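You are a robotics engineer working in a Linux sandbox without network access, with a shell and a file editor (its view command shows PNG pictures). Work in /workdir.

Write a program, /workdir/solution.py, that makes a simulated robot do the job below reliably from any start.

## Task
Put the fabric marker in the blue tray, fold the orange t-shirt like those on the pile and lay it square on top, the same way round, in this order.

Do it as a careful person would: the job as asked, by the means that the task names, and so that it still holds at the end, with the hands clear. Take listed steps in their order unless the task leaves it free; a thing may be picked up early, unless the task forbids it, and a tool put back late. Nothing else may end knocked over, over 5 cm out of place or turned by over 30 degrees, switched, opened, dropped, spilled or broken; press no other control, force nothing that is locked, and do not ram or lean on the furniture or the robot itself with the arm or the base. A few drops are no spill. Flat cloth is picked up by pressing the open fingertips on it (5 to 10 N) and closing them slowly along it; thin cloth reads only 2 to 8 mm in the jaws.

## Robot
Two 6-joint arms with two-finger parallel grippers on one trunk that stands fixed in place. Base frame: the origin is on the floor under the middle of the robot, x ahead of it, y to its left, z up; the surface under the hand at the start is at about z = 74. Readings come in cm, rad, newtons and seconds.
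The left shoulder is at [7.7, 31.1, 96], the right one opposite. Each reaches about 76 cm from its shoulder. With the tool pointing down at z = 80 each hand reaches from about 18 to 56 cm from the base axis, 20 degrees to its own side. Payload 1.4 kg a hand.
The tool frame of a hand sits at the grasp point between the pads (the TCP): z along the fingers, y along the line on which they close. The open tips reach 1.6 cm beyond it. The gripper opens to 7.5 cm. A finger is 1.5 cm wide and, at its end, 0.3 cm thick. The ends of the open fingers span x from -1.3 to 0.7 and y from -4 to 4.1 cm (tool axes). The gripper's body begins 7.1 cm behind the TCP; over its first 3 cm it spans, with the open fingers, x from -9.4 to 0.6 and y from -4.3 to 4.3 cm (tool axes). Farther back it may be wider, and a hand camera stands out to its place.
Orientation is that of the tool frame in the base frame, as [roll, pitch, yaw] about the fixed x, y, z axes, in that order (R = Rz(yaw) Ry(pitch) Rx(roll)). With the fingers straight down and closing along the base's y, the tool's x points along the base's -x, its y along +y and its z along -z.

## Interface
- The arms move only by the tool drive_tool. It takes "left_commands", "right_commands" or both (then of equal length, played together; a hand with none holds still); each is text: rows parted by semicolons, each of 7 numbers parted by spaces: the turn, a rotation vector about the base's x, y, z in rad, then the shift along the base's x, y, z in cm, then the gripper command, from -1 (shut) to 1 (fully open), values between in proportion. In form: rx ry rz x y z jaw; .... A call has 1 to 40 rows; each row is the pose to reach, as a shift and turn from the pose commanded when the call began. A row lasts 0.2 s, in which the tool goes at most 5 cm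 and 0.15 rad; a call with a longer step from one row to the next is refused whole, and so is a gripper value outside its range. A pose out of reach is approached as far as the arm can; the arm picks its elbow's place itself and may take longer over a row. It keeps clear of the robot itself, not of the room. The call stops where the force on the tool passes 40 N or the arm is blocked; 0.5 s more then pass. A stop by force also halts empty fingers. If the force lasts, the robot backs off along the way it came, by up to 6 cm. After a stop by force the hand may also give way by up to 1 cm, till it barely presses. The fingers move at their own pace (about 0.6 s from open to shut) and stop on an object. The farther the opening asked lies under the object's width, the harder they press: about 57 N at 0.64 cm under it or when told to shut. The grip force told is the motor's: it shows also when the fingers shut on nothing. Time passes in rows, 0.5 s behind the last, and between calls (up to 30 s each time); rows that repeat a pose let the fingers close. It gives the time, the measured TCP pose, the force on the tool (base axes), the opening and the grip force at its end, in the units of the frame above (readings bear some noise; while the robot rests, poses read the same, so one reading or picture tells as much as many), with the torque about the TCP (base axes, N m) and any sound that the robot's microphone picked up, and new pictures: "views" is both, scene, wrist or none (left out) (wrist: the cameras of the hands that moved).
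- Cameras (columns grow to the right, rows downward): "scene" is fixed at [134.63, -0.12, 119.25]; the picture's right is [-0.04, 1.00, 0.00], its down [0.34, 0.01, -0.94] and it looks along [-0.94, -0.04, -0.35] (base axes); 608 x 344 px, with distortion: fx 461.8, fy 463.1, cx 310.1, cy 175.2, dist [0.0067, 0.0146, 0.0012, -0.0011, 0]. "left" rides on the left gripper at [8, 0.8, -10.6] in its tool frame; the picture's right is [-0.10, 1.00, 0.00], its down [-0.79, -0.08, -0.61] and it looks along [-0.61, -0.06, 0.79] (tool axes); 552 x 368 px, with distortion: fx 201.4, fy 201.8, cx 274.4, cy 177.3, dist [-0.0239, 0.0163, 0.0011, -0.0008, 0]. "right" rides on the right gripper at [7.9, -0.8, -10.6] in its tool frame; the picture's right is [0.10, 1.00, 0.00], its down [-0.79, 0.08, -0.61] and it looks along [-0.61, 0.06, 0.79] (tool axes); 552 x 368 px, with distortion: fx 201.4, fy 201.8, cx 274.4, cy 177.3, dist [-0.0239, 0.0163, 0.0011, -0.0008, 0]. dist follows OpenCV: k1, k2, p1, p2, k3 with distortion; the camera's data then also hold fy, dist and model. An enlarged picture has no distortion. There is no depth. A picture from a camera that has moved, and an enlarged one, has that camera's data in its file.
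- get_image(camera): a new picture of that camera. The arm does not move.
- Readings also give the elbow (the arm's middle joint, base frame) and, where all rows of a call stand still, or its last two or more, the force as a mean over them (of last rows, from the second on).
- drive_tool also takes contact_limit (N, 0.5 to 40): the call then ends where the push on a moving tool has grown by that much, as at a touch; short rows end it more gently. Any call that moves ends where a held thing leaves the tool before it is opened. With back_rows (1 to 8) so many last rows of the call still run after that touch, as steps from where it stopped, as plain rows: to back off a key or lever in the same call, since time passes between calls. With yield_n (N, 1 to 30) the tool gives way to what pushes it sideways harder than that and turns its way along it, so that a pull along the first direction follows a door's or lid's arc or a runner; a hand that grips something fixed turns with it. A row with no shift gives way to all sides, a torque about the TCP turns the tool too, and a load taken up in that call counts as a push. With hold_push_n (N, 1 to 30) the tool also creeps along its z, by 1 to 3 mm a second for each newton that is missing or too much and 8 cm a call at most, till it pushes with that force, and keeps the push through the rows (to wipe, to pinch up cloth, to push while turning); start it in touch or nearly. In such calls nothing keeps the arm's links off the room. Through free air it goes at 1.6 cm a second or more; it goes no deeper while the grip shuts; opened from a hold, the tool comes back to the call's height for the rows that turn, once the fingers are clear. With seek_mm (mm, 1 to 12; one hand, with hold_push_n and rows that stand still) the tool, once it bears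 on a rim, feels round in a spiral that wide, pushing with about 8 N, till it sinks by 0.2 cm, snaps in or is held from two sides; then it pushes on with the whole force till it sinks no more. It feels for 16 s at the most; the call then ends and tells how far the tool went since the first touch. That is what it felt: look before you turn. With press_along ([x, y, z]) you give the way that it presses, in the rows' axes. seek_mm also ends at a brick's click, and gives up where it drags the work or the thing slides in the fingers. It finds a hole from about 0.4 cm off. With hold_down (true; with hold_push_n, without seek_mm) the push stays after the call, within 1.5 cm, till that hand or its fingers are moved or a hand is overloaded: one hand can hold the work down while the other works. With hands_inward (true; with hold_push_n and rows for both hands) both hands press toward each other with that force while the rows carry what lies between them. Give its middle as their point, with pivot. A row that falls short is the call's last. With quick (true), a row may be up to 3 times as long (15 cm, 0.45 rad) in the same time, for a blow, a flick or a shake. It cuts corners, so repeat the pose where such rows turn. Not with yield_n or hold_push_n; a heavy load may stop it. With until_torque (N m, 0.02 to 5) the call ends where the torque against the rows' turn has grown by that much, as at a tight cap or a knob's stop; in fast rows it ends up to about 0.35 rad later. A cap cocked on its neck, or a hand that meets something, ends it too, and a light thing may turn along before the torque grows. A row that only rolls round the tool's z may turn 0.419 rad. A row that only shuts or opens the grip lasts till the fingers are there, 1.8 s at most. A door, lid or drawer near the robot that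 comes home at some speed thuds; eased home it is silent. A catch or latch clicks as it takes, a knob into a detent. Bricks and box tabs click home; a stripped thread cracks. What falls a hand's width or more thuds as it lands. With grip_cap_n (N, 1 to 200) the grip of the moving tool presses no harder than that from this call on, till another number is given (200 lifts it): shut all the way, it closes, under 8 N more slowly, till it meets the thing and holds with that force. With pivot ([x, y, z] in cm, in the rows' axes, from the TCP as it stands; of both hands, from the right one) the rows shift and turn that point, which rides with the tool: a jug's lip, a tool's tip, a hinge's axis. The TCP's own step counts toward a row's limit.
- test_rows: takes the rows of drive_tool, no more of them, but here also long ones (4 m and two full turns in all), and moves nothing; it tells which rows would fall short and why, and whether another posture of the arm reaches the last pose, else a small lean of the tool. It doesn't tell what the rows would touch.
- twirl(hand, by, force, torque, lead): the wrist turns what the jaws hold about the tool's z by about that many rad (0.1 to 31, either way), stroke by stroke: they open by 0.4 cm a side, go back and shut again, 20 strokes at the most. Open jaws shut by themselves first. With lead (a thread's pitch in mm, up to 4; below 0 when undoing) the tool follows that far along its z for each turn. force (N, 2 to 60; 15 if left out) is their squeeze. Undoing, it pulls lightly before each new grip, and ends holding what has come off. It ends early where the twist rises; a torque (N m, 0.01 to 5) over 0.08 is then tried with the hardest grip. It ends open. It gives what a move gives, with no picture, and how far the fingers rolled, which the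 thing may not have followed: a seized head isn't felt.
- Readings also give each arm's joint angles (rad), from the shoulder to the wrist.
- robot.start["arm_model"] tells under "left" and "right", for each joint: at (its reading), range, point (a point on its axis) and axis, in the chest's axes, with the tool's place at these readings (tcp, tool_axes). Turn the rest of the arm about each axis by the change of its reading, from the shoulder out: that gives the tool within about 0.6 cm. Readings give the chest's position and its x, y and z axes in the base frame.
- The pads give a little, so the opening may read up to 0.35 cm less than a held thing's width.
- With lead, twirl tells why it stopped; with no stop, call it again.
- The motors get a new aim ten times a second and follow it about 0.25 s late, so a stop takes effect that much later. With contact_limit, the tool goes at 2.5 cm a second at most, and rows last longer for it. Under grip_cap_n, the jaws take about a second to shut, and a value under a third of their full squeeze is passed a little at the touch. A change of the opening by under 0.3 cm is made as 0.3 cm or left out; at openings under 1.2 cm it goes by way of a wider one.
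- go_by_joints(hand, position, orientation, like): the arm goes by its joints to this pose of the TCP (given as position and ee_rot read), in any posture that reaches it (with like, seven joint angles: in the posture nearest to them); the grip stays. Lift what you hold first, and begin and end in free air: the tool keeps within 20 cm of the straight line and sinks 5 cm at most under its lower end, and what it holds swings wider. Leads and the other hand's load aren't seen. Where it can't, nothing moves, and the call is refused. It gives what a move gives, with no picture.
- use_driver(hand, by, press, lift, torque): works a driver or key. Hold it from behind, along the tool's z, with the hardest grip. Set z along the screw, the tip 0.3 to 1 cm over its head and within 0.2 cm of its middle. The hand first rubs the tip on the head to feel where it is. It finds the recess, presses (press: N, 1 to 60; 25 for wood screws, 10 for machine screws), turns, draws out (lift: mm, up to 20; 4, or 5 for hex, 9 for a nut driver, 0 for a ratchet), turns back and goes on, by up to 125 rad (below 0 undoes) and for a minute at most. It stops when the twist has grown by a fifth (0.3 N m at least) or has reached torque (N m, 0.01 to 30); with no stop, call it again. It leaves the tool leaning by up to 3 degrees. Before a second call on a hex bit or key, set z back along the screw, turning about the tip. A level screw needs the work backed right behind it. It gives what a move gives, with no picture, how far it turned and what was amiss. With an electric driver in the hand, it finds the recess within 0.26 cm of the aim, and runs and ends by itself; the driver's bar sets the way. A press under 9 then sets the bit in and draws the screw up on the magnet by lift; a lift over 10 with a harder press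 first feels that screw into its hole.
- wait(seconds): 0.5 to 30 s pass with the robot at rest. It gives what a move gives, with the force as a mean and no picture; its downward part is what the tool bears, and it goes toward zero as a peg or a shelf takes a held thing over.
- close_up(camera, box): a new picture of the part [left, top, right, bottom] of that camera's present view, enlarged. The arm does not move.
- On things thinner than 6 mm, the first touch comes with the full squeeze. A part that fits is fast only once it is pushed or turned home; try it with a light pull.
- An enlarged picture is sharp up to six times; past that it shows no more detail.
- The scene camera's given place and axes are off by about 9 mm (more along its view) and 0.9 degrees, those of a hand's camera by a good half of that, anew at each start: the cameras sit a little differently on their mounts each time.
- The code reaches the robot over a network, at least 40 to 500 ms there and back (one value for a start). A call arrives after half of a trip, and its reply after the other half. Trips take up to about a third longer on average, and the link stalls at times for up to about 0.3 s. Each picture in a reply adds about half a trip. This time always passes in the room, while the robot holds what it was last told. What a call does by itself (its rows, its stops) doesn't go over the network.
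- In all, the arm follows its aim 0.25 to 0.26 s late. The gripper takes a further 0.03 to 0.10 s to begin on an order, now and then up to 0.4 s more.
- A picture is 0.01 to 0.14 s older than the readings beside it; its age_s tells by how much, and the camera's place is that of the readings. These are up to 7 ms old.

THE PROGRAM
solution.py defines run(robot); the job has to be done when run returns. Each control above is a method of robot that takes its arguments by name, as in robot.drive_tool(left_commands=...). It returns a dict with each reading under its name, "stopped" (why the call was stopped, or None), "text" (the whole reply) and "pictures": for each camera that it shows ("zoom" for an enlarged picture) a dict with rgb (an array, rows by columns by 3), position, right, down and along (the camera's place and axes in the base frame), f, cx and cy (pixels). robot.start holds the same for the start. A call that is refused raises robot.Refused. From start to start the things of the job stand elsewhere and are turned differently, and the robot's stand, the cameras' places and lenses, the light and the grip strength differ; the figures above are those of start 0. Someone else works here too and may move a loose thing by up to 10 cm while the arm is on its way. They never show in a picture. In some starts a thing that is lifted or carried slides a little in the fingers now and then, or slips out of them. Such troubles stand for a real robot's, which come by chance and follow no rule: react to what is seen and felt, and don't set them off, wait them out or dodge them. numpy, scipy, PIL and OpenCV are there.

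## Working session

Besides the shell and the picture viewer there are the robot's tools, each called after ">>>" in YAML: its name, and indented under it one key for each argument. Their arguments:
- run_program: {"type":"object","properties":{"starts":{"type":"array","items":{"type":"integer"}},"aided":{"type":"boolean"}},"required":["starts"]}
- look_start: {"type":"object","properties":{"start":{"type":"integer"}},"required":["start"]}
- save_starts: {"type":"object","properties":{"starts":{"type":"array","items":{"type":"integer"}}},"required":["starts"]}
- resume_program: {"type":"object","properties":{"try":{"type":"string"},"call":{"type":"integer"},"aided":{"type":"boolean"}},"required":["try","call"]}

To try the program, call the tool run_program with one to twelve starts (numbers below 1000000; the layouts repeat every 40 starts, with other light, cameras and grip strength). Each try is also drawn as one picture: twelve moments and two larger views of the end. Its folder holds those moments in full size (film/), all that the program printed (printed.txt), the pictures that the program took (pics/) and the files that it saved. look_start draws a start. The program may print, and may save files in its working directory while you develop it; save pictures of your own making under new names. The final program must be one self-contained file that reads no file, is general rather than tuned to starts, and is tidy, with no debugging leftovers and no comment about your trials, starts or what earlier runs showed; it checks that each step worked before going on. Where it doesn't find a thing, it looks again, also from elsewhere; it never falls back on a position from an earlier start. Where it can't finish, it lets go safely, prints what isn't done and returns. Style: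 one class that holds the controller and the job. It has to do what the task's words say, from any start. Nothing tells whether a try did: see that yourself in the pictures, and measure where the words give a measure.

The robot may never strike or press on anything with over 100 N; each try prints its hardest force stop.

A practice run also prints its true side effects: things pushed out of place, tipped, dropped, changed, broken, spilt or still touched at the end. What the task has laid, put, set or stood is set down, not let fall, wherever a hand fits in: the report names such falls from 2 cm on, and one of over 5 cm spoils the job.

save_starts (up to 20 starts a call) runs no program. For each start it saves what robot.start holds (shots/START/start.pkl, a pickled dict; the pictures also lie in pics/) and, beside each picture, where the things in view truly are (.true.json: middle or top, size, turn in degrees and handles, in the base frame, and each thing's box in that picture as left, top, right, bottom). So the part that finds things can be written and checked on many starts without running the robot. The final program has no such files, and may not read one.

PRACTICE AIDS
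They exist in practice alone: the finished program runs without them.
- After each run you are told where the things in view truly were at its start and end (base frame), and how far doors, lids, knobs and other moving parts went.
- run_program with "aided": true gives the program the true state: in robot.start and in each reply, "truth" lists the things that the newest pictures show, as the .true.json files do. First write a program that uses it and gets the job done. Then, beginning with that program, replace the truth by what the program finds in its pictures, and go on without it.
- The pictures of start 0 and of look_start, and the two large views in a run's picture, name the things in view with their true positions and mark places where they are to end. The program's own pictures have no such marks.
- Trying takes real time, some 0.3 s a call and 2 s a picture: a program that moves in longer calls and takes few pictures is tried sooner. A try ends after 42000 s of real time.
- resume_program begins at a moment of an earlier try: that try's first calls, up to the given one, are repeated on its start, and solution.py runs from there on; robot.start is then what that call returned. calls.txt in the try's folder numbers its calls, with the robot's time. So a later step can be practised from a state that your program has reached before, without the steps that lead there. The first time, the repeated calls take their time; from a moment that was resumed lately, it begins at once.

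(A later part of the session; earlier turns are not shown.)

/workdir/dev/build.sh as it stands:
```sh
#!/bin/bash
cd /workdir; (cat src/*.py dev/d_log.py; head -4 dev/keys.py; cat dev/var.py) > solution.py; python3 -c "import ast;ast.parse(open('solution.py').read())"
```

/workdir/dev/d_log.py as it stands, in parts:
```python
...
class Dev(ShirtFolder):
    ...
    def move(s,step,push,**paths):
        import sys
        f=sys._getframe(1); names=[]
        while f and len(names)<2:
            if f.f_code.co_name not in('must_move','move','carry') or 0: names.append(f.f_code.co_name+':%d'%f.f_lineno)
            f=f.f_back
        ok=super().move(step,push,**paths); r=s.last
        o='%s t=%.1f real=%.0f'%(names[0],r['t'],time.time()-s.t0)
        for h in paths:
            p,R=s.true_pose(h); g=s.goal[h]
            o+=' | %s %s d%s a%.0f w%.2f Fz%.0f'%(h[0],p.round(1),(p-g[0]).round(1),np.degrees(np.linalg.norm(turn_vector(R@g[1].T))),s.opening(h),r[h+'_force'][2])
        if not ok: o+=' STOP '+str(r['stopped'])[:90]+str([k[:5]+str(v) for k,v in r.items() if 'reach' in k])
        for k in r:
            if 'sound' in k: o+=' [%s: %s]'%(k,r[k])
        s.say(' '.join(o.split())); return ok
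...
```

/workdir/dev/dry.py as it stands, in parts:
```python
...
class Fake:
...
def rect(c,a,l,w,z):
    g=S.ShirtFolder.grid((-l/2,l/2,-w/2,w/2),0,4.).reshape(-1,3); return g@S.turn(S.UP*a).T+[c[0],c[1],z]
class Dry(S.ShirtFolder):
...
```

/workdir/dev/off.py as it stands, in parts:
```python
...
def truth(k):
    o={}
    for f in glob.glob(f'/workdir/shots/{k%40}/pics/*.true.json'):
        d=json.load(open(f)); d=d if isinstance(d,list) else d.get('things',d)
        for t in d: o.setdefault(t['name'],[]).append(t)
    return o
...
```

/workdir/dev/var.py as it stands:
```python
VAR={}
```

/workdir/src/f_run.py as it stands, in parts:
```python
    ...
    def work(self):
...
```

```bash
cd /workdir && cat src/d_marker.py; cat dev/dry.py dev/sheet.py dev/ed.py; ls runs; python3 dev/dry.py 40 46 2>&1 | tail -40
```

```text
    # ---------------------------------------------------------------- the marker

    CARRY_HEIGHT = 4.2
    MARKER_OPENING = 4.4

    @staticmethod
    def marker_pose(middle, yaw, pitch, roll):
        """Where the hand is when it holds the marker lying on this point; roll turns it about its length."""
        axes = turn(unit(yaw) * roll) @ tool(yaw, pitch)
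        return middle + UP * MARKER_WIDTH / 2 + axes[:, 2] * 0.55, axes

    def plan_hold(self, hand, middle, angle, pitches, most_roll):
        """The most upright (yaw, pitch, roll) with which a hand can be at a marker lying there."""
        heading = atan2(*(middle - SHOULDER[hand])[1::-1])
        holds = [(heading + wrap(angle + flip - heading), pitch, roll) for flip in (0, pi) for pitch in pitches
                 for roll in np.arange(-7, 8) * 0.1 if abs(roll) <= most_roll]
        for hold in sorted(holds, key=lambda h: h[1] + 2 * abs(h[2]) + 0.1 * abs(h[0] - heading)):
            tip, axes = self.marker_pose(middle, *hold)
            if abs(hold[0] - heading) < 2 and self.reaches(hand, tip + UP * self.CARRY_HEIGHT, axes):
                return hold
        return None

    def plan_pick(self, hand, marker):
        return self.plan_hold(hand, marker["middle"], marker["angle"], np.arange(7) * 0.1, 0.25 if hand == "right" else 0.55)

    @staticmethod
    def lies_on(point, thing):
        return np.linalg.norm(thing["points"][:, :2] - point[:2], axis=1).min() < 0.5

    def locate_marker(self, views, tray, box=BENCH):
        """The marker, with the height of what it lies on."""
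        marker = self.find_marker(views, box)
        if marker and (self.lies_on(marker["middle"], tray) or self.lies_on(marker["middle"], self.shirt)):
            return self.find_marker(views, around(marker["middle"], 12), TABLE + TRAY_FLOOR)
        return marker

    @staticmethod
    def in_tray(marker, tray):
        ends = marker["middle"] + np.outer([-0.5, 0.5], unit(marker["angle"]) * MARKER_LENGTH) - tray["middle"]
        return (abs(ends @ unit(tray["angle"])).max() < tray["length"] / 2
                and abs(ends @ unit(tray["angle"] + pi / 2)).max() < tray["width"] / 2)

    @staticmethod
    def has_moved(tray, seen):
        """Whether a tray that may be partly hidden is seen somewhere else."""
        hidden = abs(seen["length"] - tray["length"]) + abs(seen["width"] - tray["width"])
        return (np.linalg.norm(seen["middle"] - tray["middle"]) > 1 + hidden
                or abs(wrap(seen["angle"] - tray["angle"], pi)) > 0.12 + 0.1 * hidden)

    def relay_spot(self):
        """A bare place where the left hand can lay the marker pointing at the right shoulder."""
        cloth = self.shirt["points"][::7]
        spots = self.grid((25, 46, 0, 45), TABLE, 1.0).reshape(-1, 3)
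        for spot in spots[np.argsort(np.linalg.norm(spots - SHOULDER["right"], axis=1))]:
            angle = atan2(*(spot - SHOULDER["right"])[1::-1])
            if hypot(*(spot - SHOULDER["left"])[:2]) > 19 and all(
                    np.linalg.norm(cloth - spot - unit(angle) * along, axis=1).min() > 2 for along in (-7, 0, 7)):
                return {"middle": spot, "angle": angle}
        raise Failed("there is no room to pass the marker on")

    def pick_marker(self, hand, marker, tray):
        """Grip the marker where it is seen from just above. Gives the hold, or None."""
        for _ in range(4):
            hold = marker and self.plan_pick(hand, marker)
            if hold is None:
                return None
            tip, axes = self.marker_pose(marker["middle"], *hold)
            above = tip - axes[:, 2] * 8
            over = [(np.r_[above[:2], 90], axes, OPEN)] if np.linalg.norm(above - self.goal[hand][0]) > 12 else []
            self.must_move(**{hand: over + [(above, axes, OPEN)]})
            self.settle(hand)
            before, marker = marker, self.locate_marker([self.look(hand)], tray, around(marker["middle"], 18))
            if marker and np.linalg.norm(marker["middle"] - before["middle"]) < 2.5:
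                hold = (hold[0] + wrap(marker["angle"] - hold[0], pi), *hold[1:])
                if abs(wrap(marker["angle"] - before["angle"], pi)) < 0.25:
                    break
        else:
            return None
        tip, axes = self.marker_pose(marker["middle"], *hold)
        self.must_move(2.5, **{hand: [(tip - axes[:, 2] * 4, axes, self.MARKER_OPENING)]})
        self.settle(hand)
        self.lower(hand, tip, axes)
        self.must_move(**{hand: [(None, None, 2.6), (None, None, 0.0)]})
        if not self.holds_marker(hand):
            return None
        self.must_move(1.5, **{hand: [(tip + UP * self.CARRY_HEIGHT, None, None)]})
        return (marker["middle"], *hold) if self.holds_marker(hand) else None

    def lower(self, hand, tip, axes):
        """Come down on a place ever more slowly; a touch may end it early."""
        self.move(1.0, 0.0, **{hand: [(tip + UP * height, axes, None) for height in (1.7, 1.2, 0.85, 0.6, 0.38, 0.18, 0.0)]})

    def holds_marker(self, hand):
        return 0.9 < self.opening(hand) < 2.8

    def carry_marker(self, hand, held, place):
        """Carry the marker low, level and round the pile, till it is over the place. Gives the new hold."""
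        hold = self.plan_hold(hand, place["middle"], place["angle"], [held[2]], 0.75)
        if hold is None:
            raise Failed(f"the {hand} hand cannot reach the place for the marker")
        begin, end, pile = held[0], place["middle"], np.r_[self.pile["middle"][:2], TABLE]
        way = end - begin
        nearest = begin + way * np.clip((pile - begin) @ way / max(way @ way, 1), 0.3, 0.7)
        corner = pile + (nearest - pile) * max(1, 26 / np.linalg.norm(nearest - pile))
        legs = np.cumsum([0, np.linalg.norm(corner - begin), np.linalg.norm(end - corner)])
        path = []
        for t in eased(max(int(legs[2] / 3.2), int(abs(hold[0] - held[1]) / 0.08)) + 3):
            point = np.array([np.interp(t * legs[2], legs, column) for column in zip(begin, corner, end)])
            turned = np.add(held[1:], np.subtract(hold, held[1:]) * min(1, 1.25 * t))
            path.append((*self.marker_pose(point + UP * self.CARRY_HEIGHT, *turned), 0.0))
        if not self.move(4.0, 0.0, **{hand: path}) and self.holds_marker(hand):
            self.must_move(1.5, **self.not_reached)
        return (end, *hold)

    def set_marker_down(self, hand, held):
        self.settle(hand)
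        tip, axes = self.marker_pose(*held)
        self.lower(hand, tip - UP * 0.1, axes)
        width = self.opening(hand) + 1.1
        self.must_move(1.2, **{hand: [(None, None, width), (None, None, None), (tip - axes[:, 2] * 4, None, None)]})

    def rise(self, hand):
        """Draw a hand back and up from what it worked on, and look at that."""
        tip, axes, _ = self.goal[hand]
        clear = tip - axes[:, 2] * 4
        self.must_move(3.0, **{hand: [(clear, None, max(self.opening(hand), 2.5)), (clear - axes[:, 2] * 3 + UP * 3, None, OPEN)]})
        view = self.look(hand)
        self.must_move(**{hand: [(np.r_[self.goal[hand][0][:2], 92], None, None), self.rest_pose(hand)]})
        return view

    def stow_marker(self, views):
        """Bring the marker into the tray; where the right hand cannot reach it, the left passes it on."""
        tray = self.search("tray", self.find_tray, views[-2:])
        for _ in range(9):
            marker = self.search("marker", lambda seen: self.locate_marker(seen, tray), views)
            if self.in_tray(marker, tray):
                return
            hand = "right" if self.plan_pick("right", marker) else "left"
            held = self.pick_marker(hand, marker, tray)
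            if held and hand == "left":
                held = self.carry_marker(hand, held, self.relay_spot())
            elif held:
                for _ in range(3):
                    held = self.carry_marker(hand, held, tray)
                    seen = self.find_tray([self.scene_view(around(tray["middle"], 24))])
                    if not (seen and self.has_moved(tray, seen) and self.holds_marker(hand)):
                        break
                    tray = seen
            if held and self.holds_marker(hand):
                self.set_marker_down(hand, held)
            views = [self.rise(hand)] + self.scene_views()
            tray = self.search("tray", self.find_tray, views[-2:])
        raise Failed("the marker did not get into the tray")

"""kinematic dry run with the truth in place of the pictures"""
import sys,time; sys.path.insert(0,'/workdir/dev')
from off import *
import lib
from scipy.spatial.transform import Rotation as Rot
j0,v0=survey(61); SH=j0.find_shirt(v0)
class Fake:
    def __init__(s,k):
        s.start=pickle.load(open(f'/workdir/shots/{k}/start.pkl','rb')); s.r=dict(s.start); s.t=0; s.worst={}; s.tag=''; s.hold={}
        s.c={h:(np.array(s.r[h+'_position']),Rot.from_euler('xyz',s.r[h+'_ee_rot'])) for h in S.HANDS}
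    def note(s,k,v):
        if v<s.worst.get(k,(99,))[0]: s.worst[k]=(round(float(v),1),s.tag)
    def drive_tool(s,**a):
        r=dict(s.r); r['stopped']=None; tr={}
        for h in S.HANDS:
            if h+'_commands' not in a: continue
            rows=np.array([[float(x) for x in l.split()] for l in a[h+'_commands'].split(';')]); assert len(rows)<=40
            p0,R0=s.c[h]; pp,Rp=p0,R0; tr[h]=[]
            for i,w in enumerate(rows):
                p=p0+w[3:6]; R=Rot.from_rotvec(w[:3])*R0
                assert np.linalg.norm(p-pp)<=5.001 and (R*Rp.inv()).magnitude()<=.1501
                s.note('reach',10*lib.margin(h,p,R.as_matrix())); pp,Rp=p,R; tr[h].append((p,R.as_matrix()))
            s.c[h]=(p,R); r[h+'_position']=list(p); r[h+'_ee_rot']=list(R.as_euler('xyz')); r[h+'_grip_width']=max(1.7 if 'marker' in s.tag else .6,(w[6]+1)*3.75)
        n=len(rows)
        for i in range(0,n):
            P={h:tr[h][i] if h in tr else (s.c[h][0],s.c[h][1].as_matrix()) for h in S.HANDS}
            sp={h:lib.spheres(h,*P[h]) for h in P}; a,b=sp.values()
            s.note('arms',(np.linalg.norm(a[:,None,:3]-b[None,:,:3],axis=2)-a[:,None,3]-b[None,:,3]).min())
            for h in tr:
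                x=sp[h]; s.note('cam',(x[-2:,2]-x[-2:,3]).min()-74); y=x[13:]
                s.note('beam',(np.hypot(np.maximum(y[:,0]-15.7,0),np.maximum(np.maximum(y[:,2]-86,79-y[:,2]),0))-y[:,3]).min())
                if 'onto' not in s.tag and 'let_go' not in s.tag:
                    l=abs((y[:,:3]-s.pile['middle'])@S.turn(S.UP*s.pile['angle'])); s.note('pile',(np.linalg.norm(np.maximum(np.c_[l[:,0]-11.5,l[:,1]-9.5,y[:,2]-80.2],0),axis=1)-y[:,3]).min())
        s.t+=n*.2+.7; r['t']=s.t; s.r=r; return r
def rect(c,a,l,w,z):
    g=S.ShirtFolder.grid((-l/2,l/2,-w/2,w/2),0,4.).reshape(-1,3); return g@S.turn(S.UP*a).T+[c[0],c[1],z]
class Dry(S.ShirtFolder):
    def move(s,step,push,**p):
        f=sys._getframe(1); n=[]
        while f: n.append(f.f_code.co_name); f=f.f_back
        s.robot.tag='/'.join([x for x in n if x not in('must_move','work','<module>','carry','stow_marker')][:2]); return super().move(step,push,**p)
    def survey(s): s.tour(s.look); return []
    def look(s,h): return None
    def scene_view(s,*a): return None
    def still_there(s,*a): return True
    def find_shirt(s,v): return SH
    def find_pile(s,v): return s.robot.pile
    def find_tray(s,v): return s.tray
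    def find_marker(s,v,box=None,floor=74.): return dict(middle=np.r_[s.m[0][:2],floor],angle=s.m[1])
    def set_marker_down(s,h,held): super().set_marker_down(h,held); s.m=held; s.holds.append(np.round(held[1:],1).tolist())
    def find_strip(s,v):
        a=s.FOLD_ANGLE; p=rect(s.FOLD_PLACE+S.unit(a),a,43,19,74.4); hem=s.FOLD_PLACE-S.unit(a)*20.5
        return dict(points=p,hem=hem,angle=a,u=(p-hem)@S.unit(a),v=(p-hem)@S.unit(a+np.pi/2),length=44,width=19,likeness=1,off_middle=0)
    def verdict(s,*a): return None
    def judge_pile(s,*a): return []
if __name__=='__main__':
    exec(open('/workdir/dev/var.py').read())
    for k in map(int,sys.argv[1:]):
        T=truth(k); r=Fake(k); P=max(T['folded orange t-shirt'],key=lambda t:t['centre'][2]); M=T['fabric marker'][0]; Y=T['blue tray'][0]
        r.pile=dict(middle=np.add(P['centre'],[-.5,0,.4]),angle=np.radians(P['yaw']+91),length=22,width=18.3)
        j=Dry(r); j.P=dict(j.P,**VAR.get(k,{})); c=Y.get('top',Y.get('centre')); j.holds=[]
        j.tray=dict(middle=np.r_[c[:2],74.4],angle=np.radians(Y['yaw']),length=18.6,width=9.2,points=rect(c,np.radians(Y['yaw']),18,9,77)); j.m=(np.array(M['centre']),np.radians(M['yaw']))
        t=time.time()
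        try: j.work(); e=''
        except S.Failed as x: e='FAILED '+str(x)+' '+r.tag
        print(k,'t=%.0f'%r.t,j.holds,' '.join('%s %.1f(%s)'%(a,b[0],b[1][:14]) for a,b in r.worst.items()),e)
import sys,glob,cv2,numpy as np,os
def sheet(files,out,cols=3,w=600):
    ims=[]
    for f in files:
        i=cv2.imread(f); i=cv2.resize(i,(w,int(round(w*i.shape[0]/i.shape[1]))),interpolation=cv2.INTER_AREA)
        cv2.putText(i,f.split('/')[-3][4:]+' '+os.path.basename(f)[:-4],(4,16),0,.5,(0,255,255),1); ims.append(i)
    rows=[]
    for k in range(0,len(ims),cols):
        r=ims[k:k+cols]; h=max(i.shape[0] for i in r)
        r=[np.vstack([i,np.zeros((h-i.shape[0],w,3),np.uint8)]) for i in r]
        while len(r)<cols: r.append(np.zeros((h,w,3),np.uint8))
        rows.append(np.hstack(r))
    cv2.imwrite(out,np.vstack(rows))
if __name__=='__main__':
    # sheet.py cols width run:kind:indices ...   e.g. 012_start1:zoom:0,2,-1
    fs=[]
    for a in sys.argv[3:]:
        r,kind,*ix=a.split(':'); l=[f for f in sorted(glob.glob(f'/workdir/runs/{r}/pics/*{kind}*.png')) if '/000_' not in f]
        fs+=[l[int(i)] for i in ix[0].split(',') if -len(l)<=int(i)<len(l)] if ix else l
    sheet(fs,'/workdir/pics/a.png',int(sys.argv[1]),int(sys.argv[2]))
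def sub(f,*pairs):
    f='/workdir/'+f; s=open(f).read()
    for a,b in zip(pairs[::2],pairs[1::2]):
        assert s.count(a)==1,(f,a,s.count(a)); s=s.replace(a,b)
    open(f,'w').write(s)
def cut(f,begin,end,new):
    f='/workdir/'+f; s=open(f).read(); a=s.index(begin); b=s.index(end,a) if end else len(s); open(f,'w').write(s[:a]+new+s[b:])
002_start1
004_start0
005_start0
006_start0
006_start1
007_start0
007_start18
007_start4
007_start7
008_start11
009_start0
009_start18
009_start4
009_start7
010_start0
010_start1
010_start2
011_start0
012_start1
012_start10
012_start12
012_start19
012_start24
012_start25
012_start38
012_start9
013_start1
013_start16
013_start24
013_start25
013_start38
014_start40
014_start43
014_start46
014_start49
014_start52
014_start55
014_start58
014_start61
014_start64
014_start67
014_start70
014_start73
015_start0
015_start1
015_start10
015_start11
015_start2
015_start3
015_start4
015_start5
015_start6
015_start7
015_start8
015_start9
Traceback (most recent call last):
  File "/workdir/dev/dry.py", line 59, in <module>
    T=truth(k); r=Fake(k); P=max(T['folded orange t-shirt'],key=lambda t:t['centre'][2]); M=T['fabric marker'][0]; Y=T['blue tray'][0]
                  ~~~~^^^
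  File "/workdir/dev/dry.py", line 9, in __init__
    s.start=pickle.load(open(f'/workdir/shots/{k}/start.pkl','rb')); s.r=dict(s.start); s.t=0; s.worst={}; s.tag=''; s.hold={}
                        ~~~~^^^^^^^^^^^^^^^^^^^^^^^^^^^^^^^^^^^^^^
FileNotFoundError: [Errno 2] No such file or directory: '/workdir/shots/40/start.pkl'
```

```bash
cd /workdir && ls shots | tr '\n' ' '; python3 - <<'E'
import sys; sys.path.insert(0,'dev')
import dry, numpy as np
from dry import *
old=Fake.note
def note(s,k,v):
    if k=='arms' and v<5.5: print(s.tag,round(v,1),round(s.t,1))
    old(s,k,v)
Fake.note=note
k=9
T=truth(k); r=Fake(k); P=max(T['folded orange t-shirt'],key=lambda t:t['centre'][2]); M=T['fabric marker'][0]; Y=T['blue tray'][0]
r.pile=dict(middle=np.add(P['centre'],[-.5,0,.4]),angle=np.radians(P['yaw']+91),length=22,width=18.3)
j=Dry(r); c=Y.get('top',Y.get('centre')); j.holds=[]
j.tray=dict(middle=np.r_[c[:2],74.4],angle=np.radians(Y['yaw']),length=18.6,width=9.2,points=rect(c,np.radians(Y['yaw']),18,9,77)); j.m=(np.array(M['centre']),np.radians(M['yaw']))
j.work()
E
```

```text
0 1 10 11 12 13 14 15 16 17 18 19 2 20 21 22 23 24 25 26 27 28 29 3 30 31 32 33 34 35 36 37 38 39 4 5 6 7 8 9 fold_sides 5.4 63.3
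fold_sides 4.3 67.2
fold_sides 4.0 67.2
fold_sides 4.3 67.2
fold_sides 5.0 67.2
fold_sides 4.4 67.2
pinch/fold_sides 4.4 69.1
pinch/fold_sides 4.8 70.0
pinch/fold_sides 5.1 70.0
pinch/fold_sides 5.3 70.0
pinch/fold_sides 5.4 70.0
pinch/fold_sides 5.1 73.9
fold_sides 5.2 76.1
pinch/fold_onto_pile 4.8 92.7
fold_onto_pile 5.3 106.0
fold_onto_pile 5.3 106.0
fold_onto_pile 5.2 106.0
fold_onto_pile 5.1 106.0
fold_onto_pile 5.0 106.0
fold_onto_pile 4.6 106.0
fold_onto_pile 4.0 106.0
fold_onto_pile 3.8 106.0
let_go/fold_onto_pile 3.6 109.7
let_go/fold_onto_pile 3.4 109.7
let_go/fold_onto_pile 4.3 109.7
let_go/fold_onto_pile 4.5 109.7
let_go/fold_onto_pile 4.6 109.7
let_go/fold_onto_pile 4.8 109.7
```

```bash
cd /workdir && cat runs/015_start9/out.txt | cut -c1-230 | tail -42
```

```text
rise:888 t=48.3 real=183 | l [27.2 45.2 99. ] d[ 0.2 0.2 -0. ] a0 w7.46 Fz-2
  > tray {'middle': [60.27, -38.02, 74.4], 'angle': 1.76, 'length': 18.84, 'width': 9.13}
  > marker {'middle': [24.8, 25.02, 74.0], 'angle': 4.38, 'score': 0.9}
  > hold right [1.24 0.5  0.  ]
  > hold right [1.24 0.5  0.  ]
pick_marker:835 t=54.5 real=205 | r [23.4 21.7 81.4] d[-0.2 0. -0.1] a0 w7.49 Fz0
pick_marker:845 t=56.3 real=212 | r [24.9 24.2 78.3] d[ 0.3 -0. 0.3] a0 w4.34 Fz0
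pick_marker:847 t=58.9 real=220 | r [25. 26.3 75.4] d[-0.2 0.2 1. ] a1 w1.44 Fz2
pick_marker:850 t=60.2 real=225 | r [24.8 25.8 77.6] d[-0.4 -0.3 -1. ] a1 w1.44 Fz-0
  > hold right [-1.39  0.5   0.1 ]
carry_marker:871 t=68.3 real=256 | r [ 60.6 -38.3 79.7] d[ 0.3 -0. 0.7] a1 w1.44 Fz1
set_marker_down:878 t=70.5 real=267 | r [ 59.9 -38.3 74.7] d[-0.4 -0. 0. ] a0 w1.47 Fz2
set_marker_down:880 t=72.7 real=274 | r [ 59.2 -36.4 77.2] d[-0.5 0.1 -1.1] a1 w2.55 Fz-2
rise:886 t=74.4 real=278 | r [ 58.5 -33.1 86.8] d[ 0.1 0.2 -0.6] a0 w7.46 Fz-0
rise:888 t=78.4 real=290 | r [ 26.7 -44.8 98.3] d[-0.3 0.2 -0.7] a3 w7.46 Fz0
  > tray {'middle': [61.35, -37.9, 74.4], 'angle': 1.74, 'length': 18.64, 'width': 6.18}
  > marker {'middle': [59.98, -37.45, 74.4], 'angle': 1.77, 'score': 0.89}
fold_sides:964 t=83.3 real=305 | l [59.6 12.4 82.6] d[-0.4 0.1 -0.9] a1 w7.46 Fz1 | r [22.8 9. 83.6] d[-0.2 -0.5 0.1] a5 w7.46 Fz0
pinch:927 t=86.0 real=315 | l [59.9 12.1 76.4] d[-0.1 -0.2 0.2] a0 w3.18 Fz0 | r [21.2 9.2 76.3] d[ 0.2 -0.2 0. ] a0 w3.22 Fz2
pinch:930 t=89.8 real=394 | l [59.1 12.4 74.3] d[-0.9 0.1 0.2] a2 w0.28 Fz12 | r [21. 9.7 75.1] d[0. 0.3 1. ] a1 w0.32 Fz13
pinch:932 t=91.0 real=426 | l [59.4 12.5 75.3] d[-0.6 0.2 0.2] a1 w0.28 Fz0 | r [20.8 9.5 75.4] d[-0.2 0.1 0.3] a1 w0.32 Fz1
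fold_sides:974 t=92.1 real=465 | l [59.2 12.4 77.8] d[-0.8 0.1 -1.3] a2 w0.28 Fz-2 | r [21.2 6.9 78.2] d[ 0. 0. -0.4] a1 w0.32 Fz-1
fold_sides:989 t=95.8 real=578 | l [ 53. 21.4 110.3] d[-0.5 -0.4 -0.3] a19 w0.28 Fz2 | r [ 24. -3.2 110.7] d[0.6 0.4 0.2] a36 w0.28 Fz-2
fold_sides:991 t=99.2 real=648 | l [64.8 7.5 93.8] d[-0.8 -0. -0.5] a26 w0.28 Fz-2 | r [ 35.7 -17.5 94.1] d[ 0.2 0.4 -0.1] a4 w0.28 Fz-1
fold_sides:992 t=103.0 real=730 | l [51.8 23.3 74.8] d[-0.2 -0.4 -0.5] a1 w0.28 Fz2 | r [22.2 -1.1 75.5] d[0.4 0.6 0.2] a2 w0.28 Fz1
let_go:950 t=105.0 real=757 | l [51.1 24.6 84.2] d[ 0.1 -0.2 -0.1] a0 w2.48 Fz-0 | r [20.9 -0.5 84.1] d[ 0.1 0.1 -0.2] a0 w2.48 Fz-1
look_at_strip:1013 t=108.5 real=764 | l [30.5 15.8 96.1] d[0.1 0.1 0.1] a0 w7.49 Fz0 | r [ 52.3 -10.4 96.3] d[ 0.1 -0.1 0.3] a15 w7.49 Fz1
  > shirt {'hem': [27.28, -9.6, 74.45], 'angle': 0.73, 'length': 43.77, 'width': 21.72, 'likeness': 0.8500000238418579, 'off_middle': -0.25}
  > edges [(2, -10.5, 10.8), (10, -10.7, 10.3), (21, -10.9, 10.7), (30, -10.7, 10.7), (38, -10.2, 10.3)]
fold_onto_pile:1033 t=112.2 real=777 | l [37.2 11.1 82.7] d[-0.1 0.1 -0.2] a0 w4.79 Fz0 | r [49.1 -2.4 83.1] d[ 0. -0.2 0.2] a12 w4.83 Fz1
pinch:927 t=113.6 real=783 | l [38.6 9.6 76.5] d[-0. 0.1 -0.2] a0 w4.79 Fz2 | r [47.6 -0.7 76.9] d[-0.1 0. 0.2] a7 w4.83 Fz0
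pinch:930 t=121.4 real=990 | l [38.3 9.6 74.7] d[-0.4 0.1 0.2] a1 w0.53 Fz15 | r [47.2 -1.3 74.8] d[-0.5 -0.6 0.2] a5 w0.35 Fz13
pinch:932 t=122.6 real=1024 | l [38.7 9.5 75.4] d[ 0. -0. -0.1] a0 w0.53 Fz-2 | r [47.5 -1. 75.4] d[-0.2 -0.2 -0.1] a6 w0.35 Fz-1
fold_onto_pile:1038 t=125.6 real=1099 | l [38.8 9.6 99.2] d[ 0.1 0.2 -0.1] a1 w0.53 Fz-2 | r [47.4 -0.8 97.5] d[-0.2 -0.2 -1.8] a25 w0.32 Fz-1
fold_onto_pile:1042 t=130.0 real=1209 | l [ 44.7 -24.9 102.9] d[-0. 0.3 -0.2] a24 w0.53 Fz-2 | r [ 45.1 -38.4 102.4] d[-0.7 0. -0.6] a26 w0.32 Fz0
fold_onto_pile:1044 t=134.0 real=1329 | l [ 22.1 -27.3 82.4] d[0. 0. 0.] a0 w0.53 Fz2 | r [ 19.8 -40.1 82.5] d[0. 0. 0.] a0 w0.32 Fz1 STOP t: 134.0 / left_position: [20.1, -28.48, 84.59] / left_ee_rot: [3.079, 0.756, 1.653] / left
let_go:950 t=136.3 real=1390 | l [ 21.5 -26.6 89.9] d[-1.2 0.6 -1.4] a3 w2.20 Fz-1 | r [ 19.2 -40. 91.3] d[-1.1 0.1 -0.2] a16 w2.20 Fz-0
look_at_pile:1051 t=141.3 real=1404 | l [25.5 45.3 98. ] d[-1.5 0.3 -1. ] a3 w7.49 Fz-2 | r [ 28. -38.8 98.6] d[-0.4 0.2 -0.4] a2 w7.49 Fz-0
look_at_pile:1056 t=142.8 real=1409 | r [ 30.7 -29.6 102.5] d[-0.5 0.3 -0.5] a13 w7.49 Fz-1
look_at_pile:1056 t=146.7 real=1423 | r [ 38.8 -32.2 102.6] d[-0.6 0.1 -0.4] a26 w7.49 Fz-2
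look_at_pile:1056 t=150.6 real=1433 | r [ 31.1 -35.9 102.7] d[-0.6 0.1 -0.3] a19 w7.49 Fz1
look_at_pile:1058 t=153.9 real=1441 | r [ 26.4 -44.9 102.6] d[-0.6 0.1 -0.4] a13 w7.49 Fz0
```

```bash
cd /workdir && cat > dev/var.py <<'E'
VAR={0:{},1:dict(inset=3.0,w2=4.6),2:dict(inset=4.5,w2=6.6),3:dict(f2=11.0),4:dict(inset=3.2),5:dict(taut=-0.4),6:dict(line=-0.3),7:dict(inset=2.6,w2=4.0),8:dict(start=0.3),9:{},10:dict(bulge2=2.0),11:dict(inset=3.5,w2=6.6,f2=10.0)}
E
sed -i "s|o+=' STOP '+str(r\['stopped'\])\[:90\]|o+=' STOP '+str(r['stopped'])[:40]+'..'+str(r['stopped'])[-260:]|" dev/d_log.py; grep -n STOP dev/d_log.py; dev/build.sh; python3 dev/dry.py 0 1 2 3 4 5 6 7 8 9 10 11; cat runs/015_start9/calls.txt | tail -14 | cut -c1-200
```

```text
19:        if not ok: o+=' STOP '+str(r['stopped'])[:40]+'..'+str(r['stopped'])[-260:]+str([k[:5]+str(v) for k,v in r.items() if 'reach' in k])
0 t=126 [[1.2, 0.0, 0.0], [-1.3, 0.4, 0.2]] reach 0.7(fold_onto_pile) arms 3.1(let_go/fold_on) cam 1.6(pinch/fold_ont) beam -0.3(fold_onto_pile) pile 7.8(carry_marker) 
1 t=128 [[1.2, 0.0, 0.0], [-1.3, 0.4, 0.2]] reach 0.7(fold_onto_pile) arms 3.8(let_go/fold_on) cam 1.9(pinch/fold_ont) beam -0.1(fold_sides) pile 8.8(carry_marker) 
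2 t=129 [[1.2, 0.1, 0.0], [-1.6, 0.4, 0.3]] reach 0.7(fold_onto_pile) arms 3.2(let_go/fold_on) cam 1.8(pinch/fold_ont) beam -0.1(fold_sides) pile 9.3(carry_marker) 
3 t=125 [[1.2, 0.0, 0.0], [-1.2, 0.4, 0.0]] reach 0.7(fold_onto_pile) arms 4.0(fold_sides) cam 0.8(pinch/fold_ont) beam -0.1(fold_sides) pile 8.9(carry_marker) 
4 t=126 [[1.2, 0.0, 0.0], [-1.0, 0.4, 0.0]] reach 0.7(fold_onto_pile) arms 1.6(let_go/fold_on) cam 1.9(pinch/fold_ont) beam -1.5(fold_onto_pile) pile 9.6(carry_marker) 
5 t=128 [[1.2, 0.1, 0.0], [-1.7, 0.4, 0.0]] reach 0.7(fold_onto_pile) arms 4.0(fold_sides) cam 1.6(pinch/fold_ont) beam -0.1(fold_sides) pile 7.1(carry_marker) 
6 t=129 [[1.2, 0.0, 0.0], [-1.3, 0.4, 0.0]] reach 0.7(fold_sides) arms 3.2(let_go/fold_on) cam 1.6(pinch/fold_ont) beam -0.1(fold_sides) pile 8.8(carry_marker) 
7 t=129 [[1.2, 0.3, 0.0], [-1.3, 0.4, 0.0]] reach 0.7(fold_sides) arms 3.0(let_go/fold_on) cam 1.9(pinch/fold_ont) beam -1.0(fold_onto_pile) pile 7.0(carry_marker) 
8 t=128 [[1.2, 0.0, 0.0], [1.3, 0.4, 0.0]] reach 0.7(fold_onto_pile) arms 2.5(let_go/fold_on) cam 1.6(pinch/fold_ont) beam -0.2(fold_onto_pile) pile 5.4(carry_marker) 
9 t=126 [[1.2, 0.0, 0.0], [-1.4, 0.4, 0.0]] reach 0.7(fold_onto_pile) arms 3.4(let_go/fold_on) cam 1.6(pinch/fold_ont) beam -0.1(fold_sides) pile 9.4(carry_marker) 
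10 t=124 [[1.2, 0.0, 0.0], [1.0, 0.4, 0.0]] reach 0.7(fold_onto_pile) arms 4.0(fold_sides) cam 1.6(pinch/fold_ont) beam -0.1(fold_sides) pile 5.0(carry_marker) 
11 t=128 [[1.2, 0.0, 0.0], [-1.6, 0.4, 0.0]] reach 0.7(fold_onto_pile) arms 4.0(fold_sides) cam 1.1(pinch/fold_ont) beam -0.1(fold_sides) pile 5.0(set_marker_dow) 
66 130.0 s drive_tool
67 130.2 s close_up
68 134.0 s drive_tool
69 134.2 s close_up
70 136.3 s drive_tool
71 141.3 s drive_tool
72 142.8 s drive_tool
73 143.0 s get_image
74 146.7 s drive_tool
75 146.9 s get_image
76 150.6 s drive_tool
77 150.9 s get_image
78 153.9 s drive_tool
79 154.1 s close_up
```

>>> run_program:
  starts: [0,1,2,3,4,5,6,7,8,9,10,11]

```text
start 0: the program ran to its end; ended at 97 s after 51 calls; force stops 0; side effects: none; picture: runs/016_start0/film.png
truly, at the start (base frame, cm): fabric marker middle [50.5, 30.7, 74.8], turned 8.0 degrees; blue tray top [63.6, -37.5, 74.4], turned -72.0 degrees; orange t-shirt middle [42.8, 1.0, 74.2], its own corners (two of the hem, then the upper outer ends) [[18.5, 16.0, 74.2], [20.9, -17.2, 74.2], [56.0, -23.3, 74.3], [52.5, 27.0, 74.3]], the middle of its top edge [63.1, 2.5, 74.2], 100% lying open; folded orange t-shirt middle [30.0, -32.4, 79.2], turned -89.0 degrees; folded orange t-shirt middle [30.1, -32.3, 77.1], turned -88.0 degrees; folded orange t-shirt middle [30.6, -33.0, 75.0], turned -90.0 degrees
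truly, at the end (base frame, cm): fabric marker middle [62.6, -36.8, 75.2], turned -70.0 degrees; blue tray top [63.5, -37.6, 74.4], turned -72.0 degrees; orange t-shirt middle [42.8, 1.0, 74.2], its own corners (two of the hem, then the upper outer ends) [[18.5, 16.0, 74.2], [20.9, -17.2, 74.2], [56.0, -23.3, 74.3], [52.5, 27.0, 74.3]], the middle of its top edge [63.1, 2.5, 74.2], 100% lying open; folded orange t-shirt middle [30.1, -32.3, 77.1], turned -88.0 degrees; folded orange t-shirt middle [30.0, -32.4, 79.2], turned -89.0 degrees; folded orange t-shirt middle [30.6, -33.0, 75.0], turned -90.0 degrees

start 1: the program ran to its end; ended at 163 s after 92 calls; force stops 0; side effects: none; picture: runs/016_start1/film.png
truly, at the start (base frame, cm): fabric marker middle [49.9, 38.8, 74.8], turned -33.0 degrees; blue tray top [62.7, -36.3, 74.4], turned -77.0 degrees; orange t-shirt middle [42.8, 1.0, 74.2], its own corners (two of the hem, then the upper outer ends) [[18.5, 16.0, 74.2], [20.9, -17.2, 74.2], [56.0, -23.3, 74.3], [52.5, 27.0, 74.3]], the middle of its top edge [63.1, 2.5, 74.2], 100% lying open; folded orange t-shirt middle [31.1, -35.8, 79.2], turned -91.0 degrees; folded orange t-shirt middle [31.0, -35.8, 77.1], turned -90.0 degrees; folded orange t-shirt middle [31.5, -36.6, 75.0], turned -93.0 degrees; blue tray middle [62.7, -36.3, 75.5], turned -77.0 degrees
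truly, at the end (base frame, cm): fabric marker middle [61.7, -35.0, 75.2], turned -78.0 degrees; blue tray top [62.2, -36.3, 74.4], turned -79.0 degrees; orange t-shirt middle [28.2, -37.1, 81.6], its own corners (two of the hem, then the upper outer ends) [[37.1, -34.2, 80.8], [36.6, -42.9, 81.0], [32.9, -38.6, 81.5], [34.0, -43.0, 82.6]], the middle of its top edge [39.0, -40.1, 80.4], 28% lying open; folded orange t-shirt middle [31.1, -35.8, 79.2], turned -91.0 degrees; folded orange t-shirt middle [31.0, -35.8, 77.1], turned -90.0 degrees; folded orange t-shirt middle [31.5, -36.6, 75.0], turned -93.0 degrees

start 2: the program ran to its end; ended at 100 s after 64 calls; force stops 0; side effects: crew tee is still touched; picture: runs/016_start2/film.png
truly, at the start (base frame, cm): fabric marker middle [55.5, 35.6, 74.8], turned -27.0 degrees; blue tray top [64.5, -37.2, 74.4], turned -93.0 degrees; orange t-shirt middle [42.8, 1.0, 74.2], its own corners (two of the hem, then the upper outer ends) [[18.5, 16.0, 74.2], [20.9, -17.2, 74.2], [56.0, -23.3, 74.3], [52.5, 27.0, 74.3]], the middle of its top edge [63.1, 2.5, 74.2], 100% lying open; folded orange t-shirt middle [31.5, -37.2, 79.2], turned -84.0 degrees; folded orange t-shirt middle [31.6, -36.7, 77.1], turned -83.0 degrees; folded orange t-shirt middle [32.3, -37.3, 75.0], turned -85.0 degrees
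truly, at the end (base frame, cm): fabric marker middle [63.7, -36.3, 75.2], turned -93.0 degrees; blue tray top [64.2, -37.1, 74.4], turned -93.0 degrees; orange t-shirt middle [42.6, 1.1, 74.2], its own corners (two of the hem, then the upper outer ends) [[18.3, 16.0, 74.2], [20.7, -17.1, 74.2], [56.0, -23.2, 74.3], [52.5, 26.8, 74.2]], the middle of its top edge [62.7, 2.6, 74.2], 100% lying open

start 3: the program ran to its end; ended at 59 s after 33 calls; force stops 0; side effects: none; picture: runs/016_start3/film.png
truly, at the start (base frame, cm): fabric marker middle [37.6, 32.4, 74.8], turned 11.0 degrees; blue tray top [60.4, -40.7, 74.4], turned -66.0 degrees; orange t-shirt middle [42.8, 1.0, 74.2], its own corners (two of the hem, then the upper outer ends) [[18.5, 16.0, 74.2], [20.9, -17.2, 74.2], [56.0, -23.3, 74.3], [52.5, 27.0, 74.3]], the middle of its top edge [63.1, 2.5, 74.2], 100% lying open; folded orange t-shirt middle [30.8, -32.2, 79.2], turned -92.0 degrees; folded orange t-shirt middle [30.7, -32.3, 77.1], turned -91.0 degrees; folded orange t-shirt middle [31.2, -33.1, 75.0], turned -93.0 degrees; blue tray middle [60.4, -40.7, 75.5], turned -66.0 degrees
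truly, at the end (base frame, cm): fabric marker middle [23.4, 25.1, 74.8], turned 71.0 degrees; blue tray top [60.4, -40.7, 74.4], turned -66.0 degrees; orange t-shirt middle [42.8, 1.0, 74.2], its own corners (two of the hem, then the upper outer ends) [[18.5, 16.0, 74.2], [20.9, -17.2, 74.2], [56.0, -23.3, 74.3], [52.5, 27.0, 74.3]], the middle of its top edge [63.1, 2.5, 74.2], 100% lying open

start 4: the program ran to its end; ended at 158 s after 83 calls; force stops 0; side effects: crew tee is still touched; picture: runs/016_start4/film.png
truly, at the start (base frame, cm): fabric marker middle [40.2, 27.3, 74.8], turned -10.0 degrees; blue tray top [61.3, -39.5, 74.4], turned -55.0 degrees; orange t-shirt middle [42.8, 1.0, 74.2], its own corners (two of the hem, then the upper outer ends) [[18.5, 16.0, 74.2], [20.9, -17.2, 74.2], [56.0, -23.3, 74.3], [52.5, 27.0, 74.3]], the middle of its top edge [63.1, 2.5, 74.2], 100% lying open; folded orange t-shirt middle [29.1, -36.6, 79.2], turned -90.0 degrees; folded orange t-shirt middle [29.2, -36.5, 77.1], turned -89.0 degrees; folded orange t-shirt middle [29.6, -37.3, 75.0], turned -91.0 degrees
truly, at the end (base frame, cm): fabric marker middle [60.3, -39.1, 75.2], turned -55.0 degrees; blue tray top [61.2, -39.5, 74.4], turned -55.0 degrees; orange t-shirt middle [27.1, -37.7, 81.7], its own corners (two of the hem, then the upper outer ends) [[36.3, -33.3, 80.8], [34.8, -40.5, 81.2], [33.2, -35.1, 81.8], [35.1, -41.3, 81.7]], the middle of its top edge [37.9, -40.1, 80.4], 27% lying open; folded orange t-shirt middle [29.1, -36.6, 79.2], turned -90.0 degrees; folded orange t-shirt middle [29.2, -36.5, 77.1], turned -89.0 degrees; folded orange t-shirt middle [29.6, -37.3, 75.0], turned -91.0 degrees

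start 5: the program ran to its end; ended at 177 s after 82 calls; force stops 0; side effects: none; picture: runs/016_start5/film.png
truly, at the start (base frame, cm): fabric marker middle [56.3, 31.7, 74.8], turned 10.0 degrees; blue tray top [54.4, -35.8, 74.4], turned -96.0 degrees; orange t-shirt middle [42.8, 1.0, 74.2], its own corners (two of the hem, then the upper outer ends) [[18.5, 16.0, 74.2], [20.9, -17.2, 74.2], [56.0, -23.3, 74.3], [52.5, 27.0, 74.3]], the middle of its top edge [63.1, 2.5, 74.2], 100% lying open; folded orange t-shirt middle [31.1, -32.0, 79.2], turned -95.0 degrees; folded orange t-shirt middle [31.0, -32.2, 77.1], turned -94.0 degrees; folded orange t-shirt middle [31.5, -33.0, 75.0], turned -96.0 degrees
truly, at the end (base frame, cm): fabric marker middle [53.9, -35.6, 75.2], turned -96.0 degrees; blue tray top [54.4, -35.8, 74.4], turned -96.0 degrees; orange t-shirt middle [28.9, -32.5, 81.7], its own corners (two of the hem, then the upper outer ends) [[37.0, -31.1, 81.2], [36.5, -38.8, 80.6], [33.6, -34.5, 81.3], [35.7, -35.6, 82.2]], the middle of its top edge [40.1, -33.9, 80.4], 28% lying open; folded orange t-shirt middle [31.1, -32.0, 79.2], turned -95.0 degrees; folded orange t-shirt middle [31.0, -32.2, 77.1], turned -94.0 degrees; folded orange t-shirt middle [31.5, -33.0, 75.0], turned -96.0 degrees; blue tray middle [54.4, -35.8, 75.5], turned -96.0 degrees

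start 6: the program ran to its end; ended at 110 s after 66 calls; force stops 0; side effects: crew tee is still touched; picture: runs/016_start6/film.png
truly, at the start (base frame, cm): fabric marker middle [55.0, 37.9, 74.8], turned -49.0 degrees; blue tray top [57.6, -39.4, 74.4], turned -72.0 degrees; orange t-shirt middle [42.8, 1.0, 74.2], its own corners (two of the hem, then the upper outer ends) [[18.5, 16.0, 74.2], [20.9, -17.2, 74.2], [56.0, -23.3, 74.3], [52.5, 27.0, 74.3]], the middle of its top edge [63.1, 2.5, 74.2], 100% lying open; folded orange t-shirt middle [31.5, -35.1, 79.2], turned -85.0 degrees; folded orange t-shirt middle [31.6, -34.7, 77.1], turned -84.0 degrees; folded orange t-shirt middle [32.3, -35.4, 75.0], turned -87.0 degrees; blue tray middle [57.6, -39.4, 75.5], turned -72.0 degrees
truly, at the end (base frame, cm): fabric marker middle [56.5, -38.8, 75.2], turned -72.0 degrees; blue tray top [57.4, -39.5, 74.4], turned -72.0 degrees; orange t-shirt middle [42.7, 1.2, 74.2], its own corners (two of the hem, then the upper outer ends) [[18.6, 16.5, 74.2], [20.5, -16.7, 74.2], [55.7, -23.0, 74.2], [52.9, 26.7, 74.2]], the middle of its top edge [62.6, 2.5, 74.2], 100% lying open; folded orange t-shirt middle [31.6, -34.7, 77.1], turned -84.0 degrees; folded orange t-shirt middle [31.5, -35.1, 79.2], turned -85.0 degrees; folded orange t-shirt middle [32.3, -35.4, 75.0], turned -87.0 degrees

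start 7: the program ran to its end; ended at 127 s after 66 calls; force stops 0; side effects: crew tee is still touched; picture: runs/016_start7/film.png
truly, at the start (base frame, cm): fabric marker middle [61.0, 31.8, 74.8], turned -33.0 degrees; blue tray top [53.6, -39.7, 74.4], turned -76.0 degrees; orange t-shirt middle [42.8, 1.0, 74.2], its own corners (two of the hem, then the upper outer ends) [[18.5, 16.0, 74.2], [20.9, -17.2, 74.2], [56.0, -23.3, 74.3], [52.5, 27.0, 74.3]], the middle of its top edge [63.1, 2.5, 74.2], 100% lying open; folded orange t-shirt middle [30.1, -36.8, 79.2], turned -92.0 degrees; folded orange t-shirt middle [30.0, -36.9, 77.1], turned -91.0 degrees; folded orange t-shirt middle [30.5, -37.7, 75.0], turned -94.0 degrees; blue tray middle [53.6, -39.7, 75.5], turned -76.0 degrees
truly, at the end (base frame, cm): fabric marker middle [52.4, -38.3, 75.2], turned -76.0 degrees; blue tray top [53.9, -39.6, 74.4], turned -76.0 degrees; orange t-shirt middle [42.5, 1.0, 74.2], its own corners (two of the hem, then the upper outer ends) [[18.2, 15.8, 74.2], [20.5, -17.1, 74.2], [55.8, -23.0, 74.2], [52.5, 26.5, 74.3]], the middle of its top edge [62.6, 2.5, 74.2], 100% lying open

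start 8: the program ran to its end; ended at 92 s after 58 calls; force stops 0; side effects: crew tee is still touched; picture: runs/016_start8/film.png
truly, at the start (base frame, cm): fabric marker middle [53.9, 35.7, 74.8], turned -42.0 degrees; blue tray top [55.3, -37.1, 74.4], turned -104.0 degrees; orange t-shirt middle [42.8, 1.0, 74.2], its own corners (two of the hem, then the upper outer ends) [[18.5, 16.0, 74.2], [20.9, -17.2, 74.2], [56.0, -23.3, 74.3], [52.5, 27.0, 74.3]], the middle of its top edge [63.1, 2.5, 74.2], 100% lying open; folded orange t-shirt middle [30.1, -33.3, 79.2], turned -87.0 degrees; folded orange t-shirt middle [30.2, -33.0, 77.1], turned -86.0 degrees; folded orange t-shirt middle [30.9, -33.8, 75.0], turned -89.0 degrees; blue tray middle [55.3, -37.1, 75.5], turned -104.0 degrees
truly, at the end (base frame, cm): fabric marker middle [54.7, -38.1, 75.2], turned 75.0 degrees; orange t-shirt middle [42.7, 1.1, 74.2], its own corners (two of the hem, then the upper outer ends) [[18.4, 15.9, 74.2], [20.9, -17.2, 74.2], [56.1, -23.2, 74.2], [52.4, 27.0, 74.2]], the middle of its top edge [62.7, 2.6, 74.2], 100% lying open; folded orange t-shirt middle [30.2, -33.0, 77.1], turned -86.0 degrees; folded orange t-shirt middle [30.1, -33.3, 79.2], turned -87.0 degrees; folded orange t-shirt middle [30.9, -33.8, 75.0], turned -89.0 degrees

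start 9: the program ran to its end; ended at 161 s after 82 calls; force stops 0; side effects: none; picture: runs/016_start9/film.png
truly, at the start (base frame, cm): fabric marker middle [50.4, 38.8, 74.8], turned 4.0 degrees; blue tray top [59.5, -38.0, 74.4], turned -80.0 degrees; orange t-shirt middle [42.8, 1.0, 74.2], its own corners (two of the hem, then the upper outer ends) [[18.5, 16.0, 74.2], [20.9, -17.2, 74.2], [56.0, -23.3, 74.3], [52.5, 27.0, 74.3]], the middle of its top edge [63.1, 2.5, 74.2], 100% lying open; folded orange t-shirt middle [31.0, -32.7, 79.2], turned -87.0 degrees; folded orange t-shirt middle [31.1, -32.4, 77.1], turned -85.0 degrees; folded orange t-shirt middle [31.8, -33.1, 75.0], turned -88.0 degrees; blue tray middle [59.5, -38.0, 75.5], turned -80.0 degrees
truly, at the end (base frame, cm): fabric marker middle [58.6, -37.6, 75.2], turned -79.0 degrees; blue tray top [59.4, -38.0, 74.4], turned -80.0 degrees; orange t-shirt middle [28.4, -34.5, 81.6], its own corners (two of the hem, then the upper outer ends) [[37.4, -31.8, 81.0], [35.2, -41.0, 80.5], [33.9, -36.7, 80.7], [34.0, -39.3, 82.6]], the middle of its top edge [39.8, -34.9, 80.4], 28% lying open; folded orange t-shirt middle [31.0, -32.7, 79.2], turned -87.0 degrees; folded orange t-shirt middle [31.1, -32.4, 77.1], turned -85.0 degrees; folded orange t-shirt middle [31.8, -33.1, 75.0], turned -88.0 degrees

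start 10: the program ran to its end; ended at 123 s after 68 calls; force stops 0; side effects: crew tee is still touched; picture: runs/016_start10/film.png
truly, at the start (base frame, cm): fabric marker middle [48.8, 39.6, 74.8], turned 10.0 degrees; blue tray top [57.0, -36.5, 74.4], turned -124.0 degrees; orange t-shirt middle [42.8, 1.0, 74.2], its own corners (two of the hem, then the upper outer ends) [[18.5, 16.0, 74.2], [20.9, -17.2, 74.2], [56.0, -23.3, 74.3], [52.5, 27.0, 74.3]], the middle of its top edge [63.1, 2.5, 74.2], 100% lying open; folded orange t-shirt middle [30.6, -34.4, 79.2], turned -95.0 degrees; folded orange t-shirt middle [30.5, -34.7, 77.1], turned -94.0 degrees; folded orange t-shirt middle [31.0, -35.5, 75.0], turned -97.0 degrees; blue tray middle [57.0, -36.5, 75.5], turned -124.0 degrees
truly, at the end (base frame, cm): fabric marker middle [56.5, -37.2, 75.2], turned 56.0 degrees; blue tray top [57.0, -36.5, 74.4], turned -124.0 degrees; orange t-shirt middle [42.7, 1.1, 74.2], its own corners (two of the hem, then the upper outer ends) [[18.5, 16.0, 74.2], [20.9, -17.2, 74.2], [56.1, -23.2, 74.3], [52.5, 27.0, 74.3]], the middle of its top edge [62.6, 2.8, 74.2], 100% lying open; folded orange t-shirt middle [30.5, -34.7, 77.1], turned -94.0 degrees; folded orange t-shirt middle [30.6, -34.4, 79.2], turned -95.0 degrees; folded orange t-shirt middle [31.0, -35.5, 75.0], turned -97.0 degrees

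start 11: the program ran to its end; ended at 112 s after 54 calls; force stops 0; side effects: crew tee is still touched; picture: runs/016_start11/film.png
truly, at the start (base frame, cm): fabric marker middle [40.9, 34.7, 74.8], turned -9.0 degrees; blue tray top [52.5, -34.7, 74.4], turned -92.0 degrees; orange t-shirt middle [42.8, 1.0, 74.2], its own corners (two of the hem, then the upper outer ends) [[18.5, 16.0, 74.2], [20.9, -17.2, 74.2], [56.0, -23.3, 74.3], [52.5, 27.0, 74.3]], the middle of its top edge [63.1, 2.5, 74.2], 100% lying open; folded orange t-shirt middle [31.5, -32.6, 79.2], turned -95.0 degrees; folded orange t-shirt middle [31.4, -33.0, 77.1], turned -94.0 degrees; folded orange t-shirt middle [31.9, -33.8, 75.0], turned -97.0 degrees; blue tray middle [52.5, -34.7, 75.5], turned -92.0 degrees
truly, at the end (base frame, cm): fabric marker middle [52.3, -34.4, 75.2], turned -90.0 degrees; blue tray top [52.5, -34.7, 74.4], turned -92.0 degrees; orange t-shirt middle [42.8, 1.8, 74.3], its own corners (two of the hem, then the upper outer ends) [[19.0, 16.1, 74.2], [20.8, -15.5, 74.2], [55.8, -21.9, 74.2], [52.6, 26.7, 74.2]], the middle of its top edge [62.8, 3.7, 74.2], 100% lying open; folded orange t-shirt middle [31.4, -33.0, 77.1], turned -94.0 degrees; folded orange t-shirt middle [31.5, -32.6, 79.2], turned -95.0 degrees; folded orange t-shirt middle [31.9, -33.8, 75.0], turned -97.0 degrees
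```

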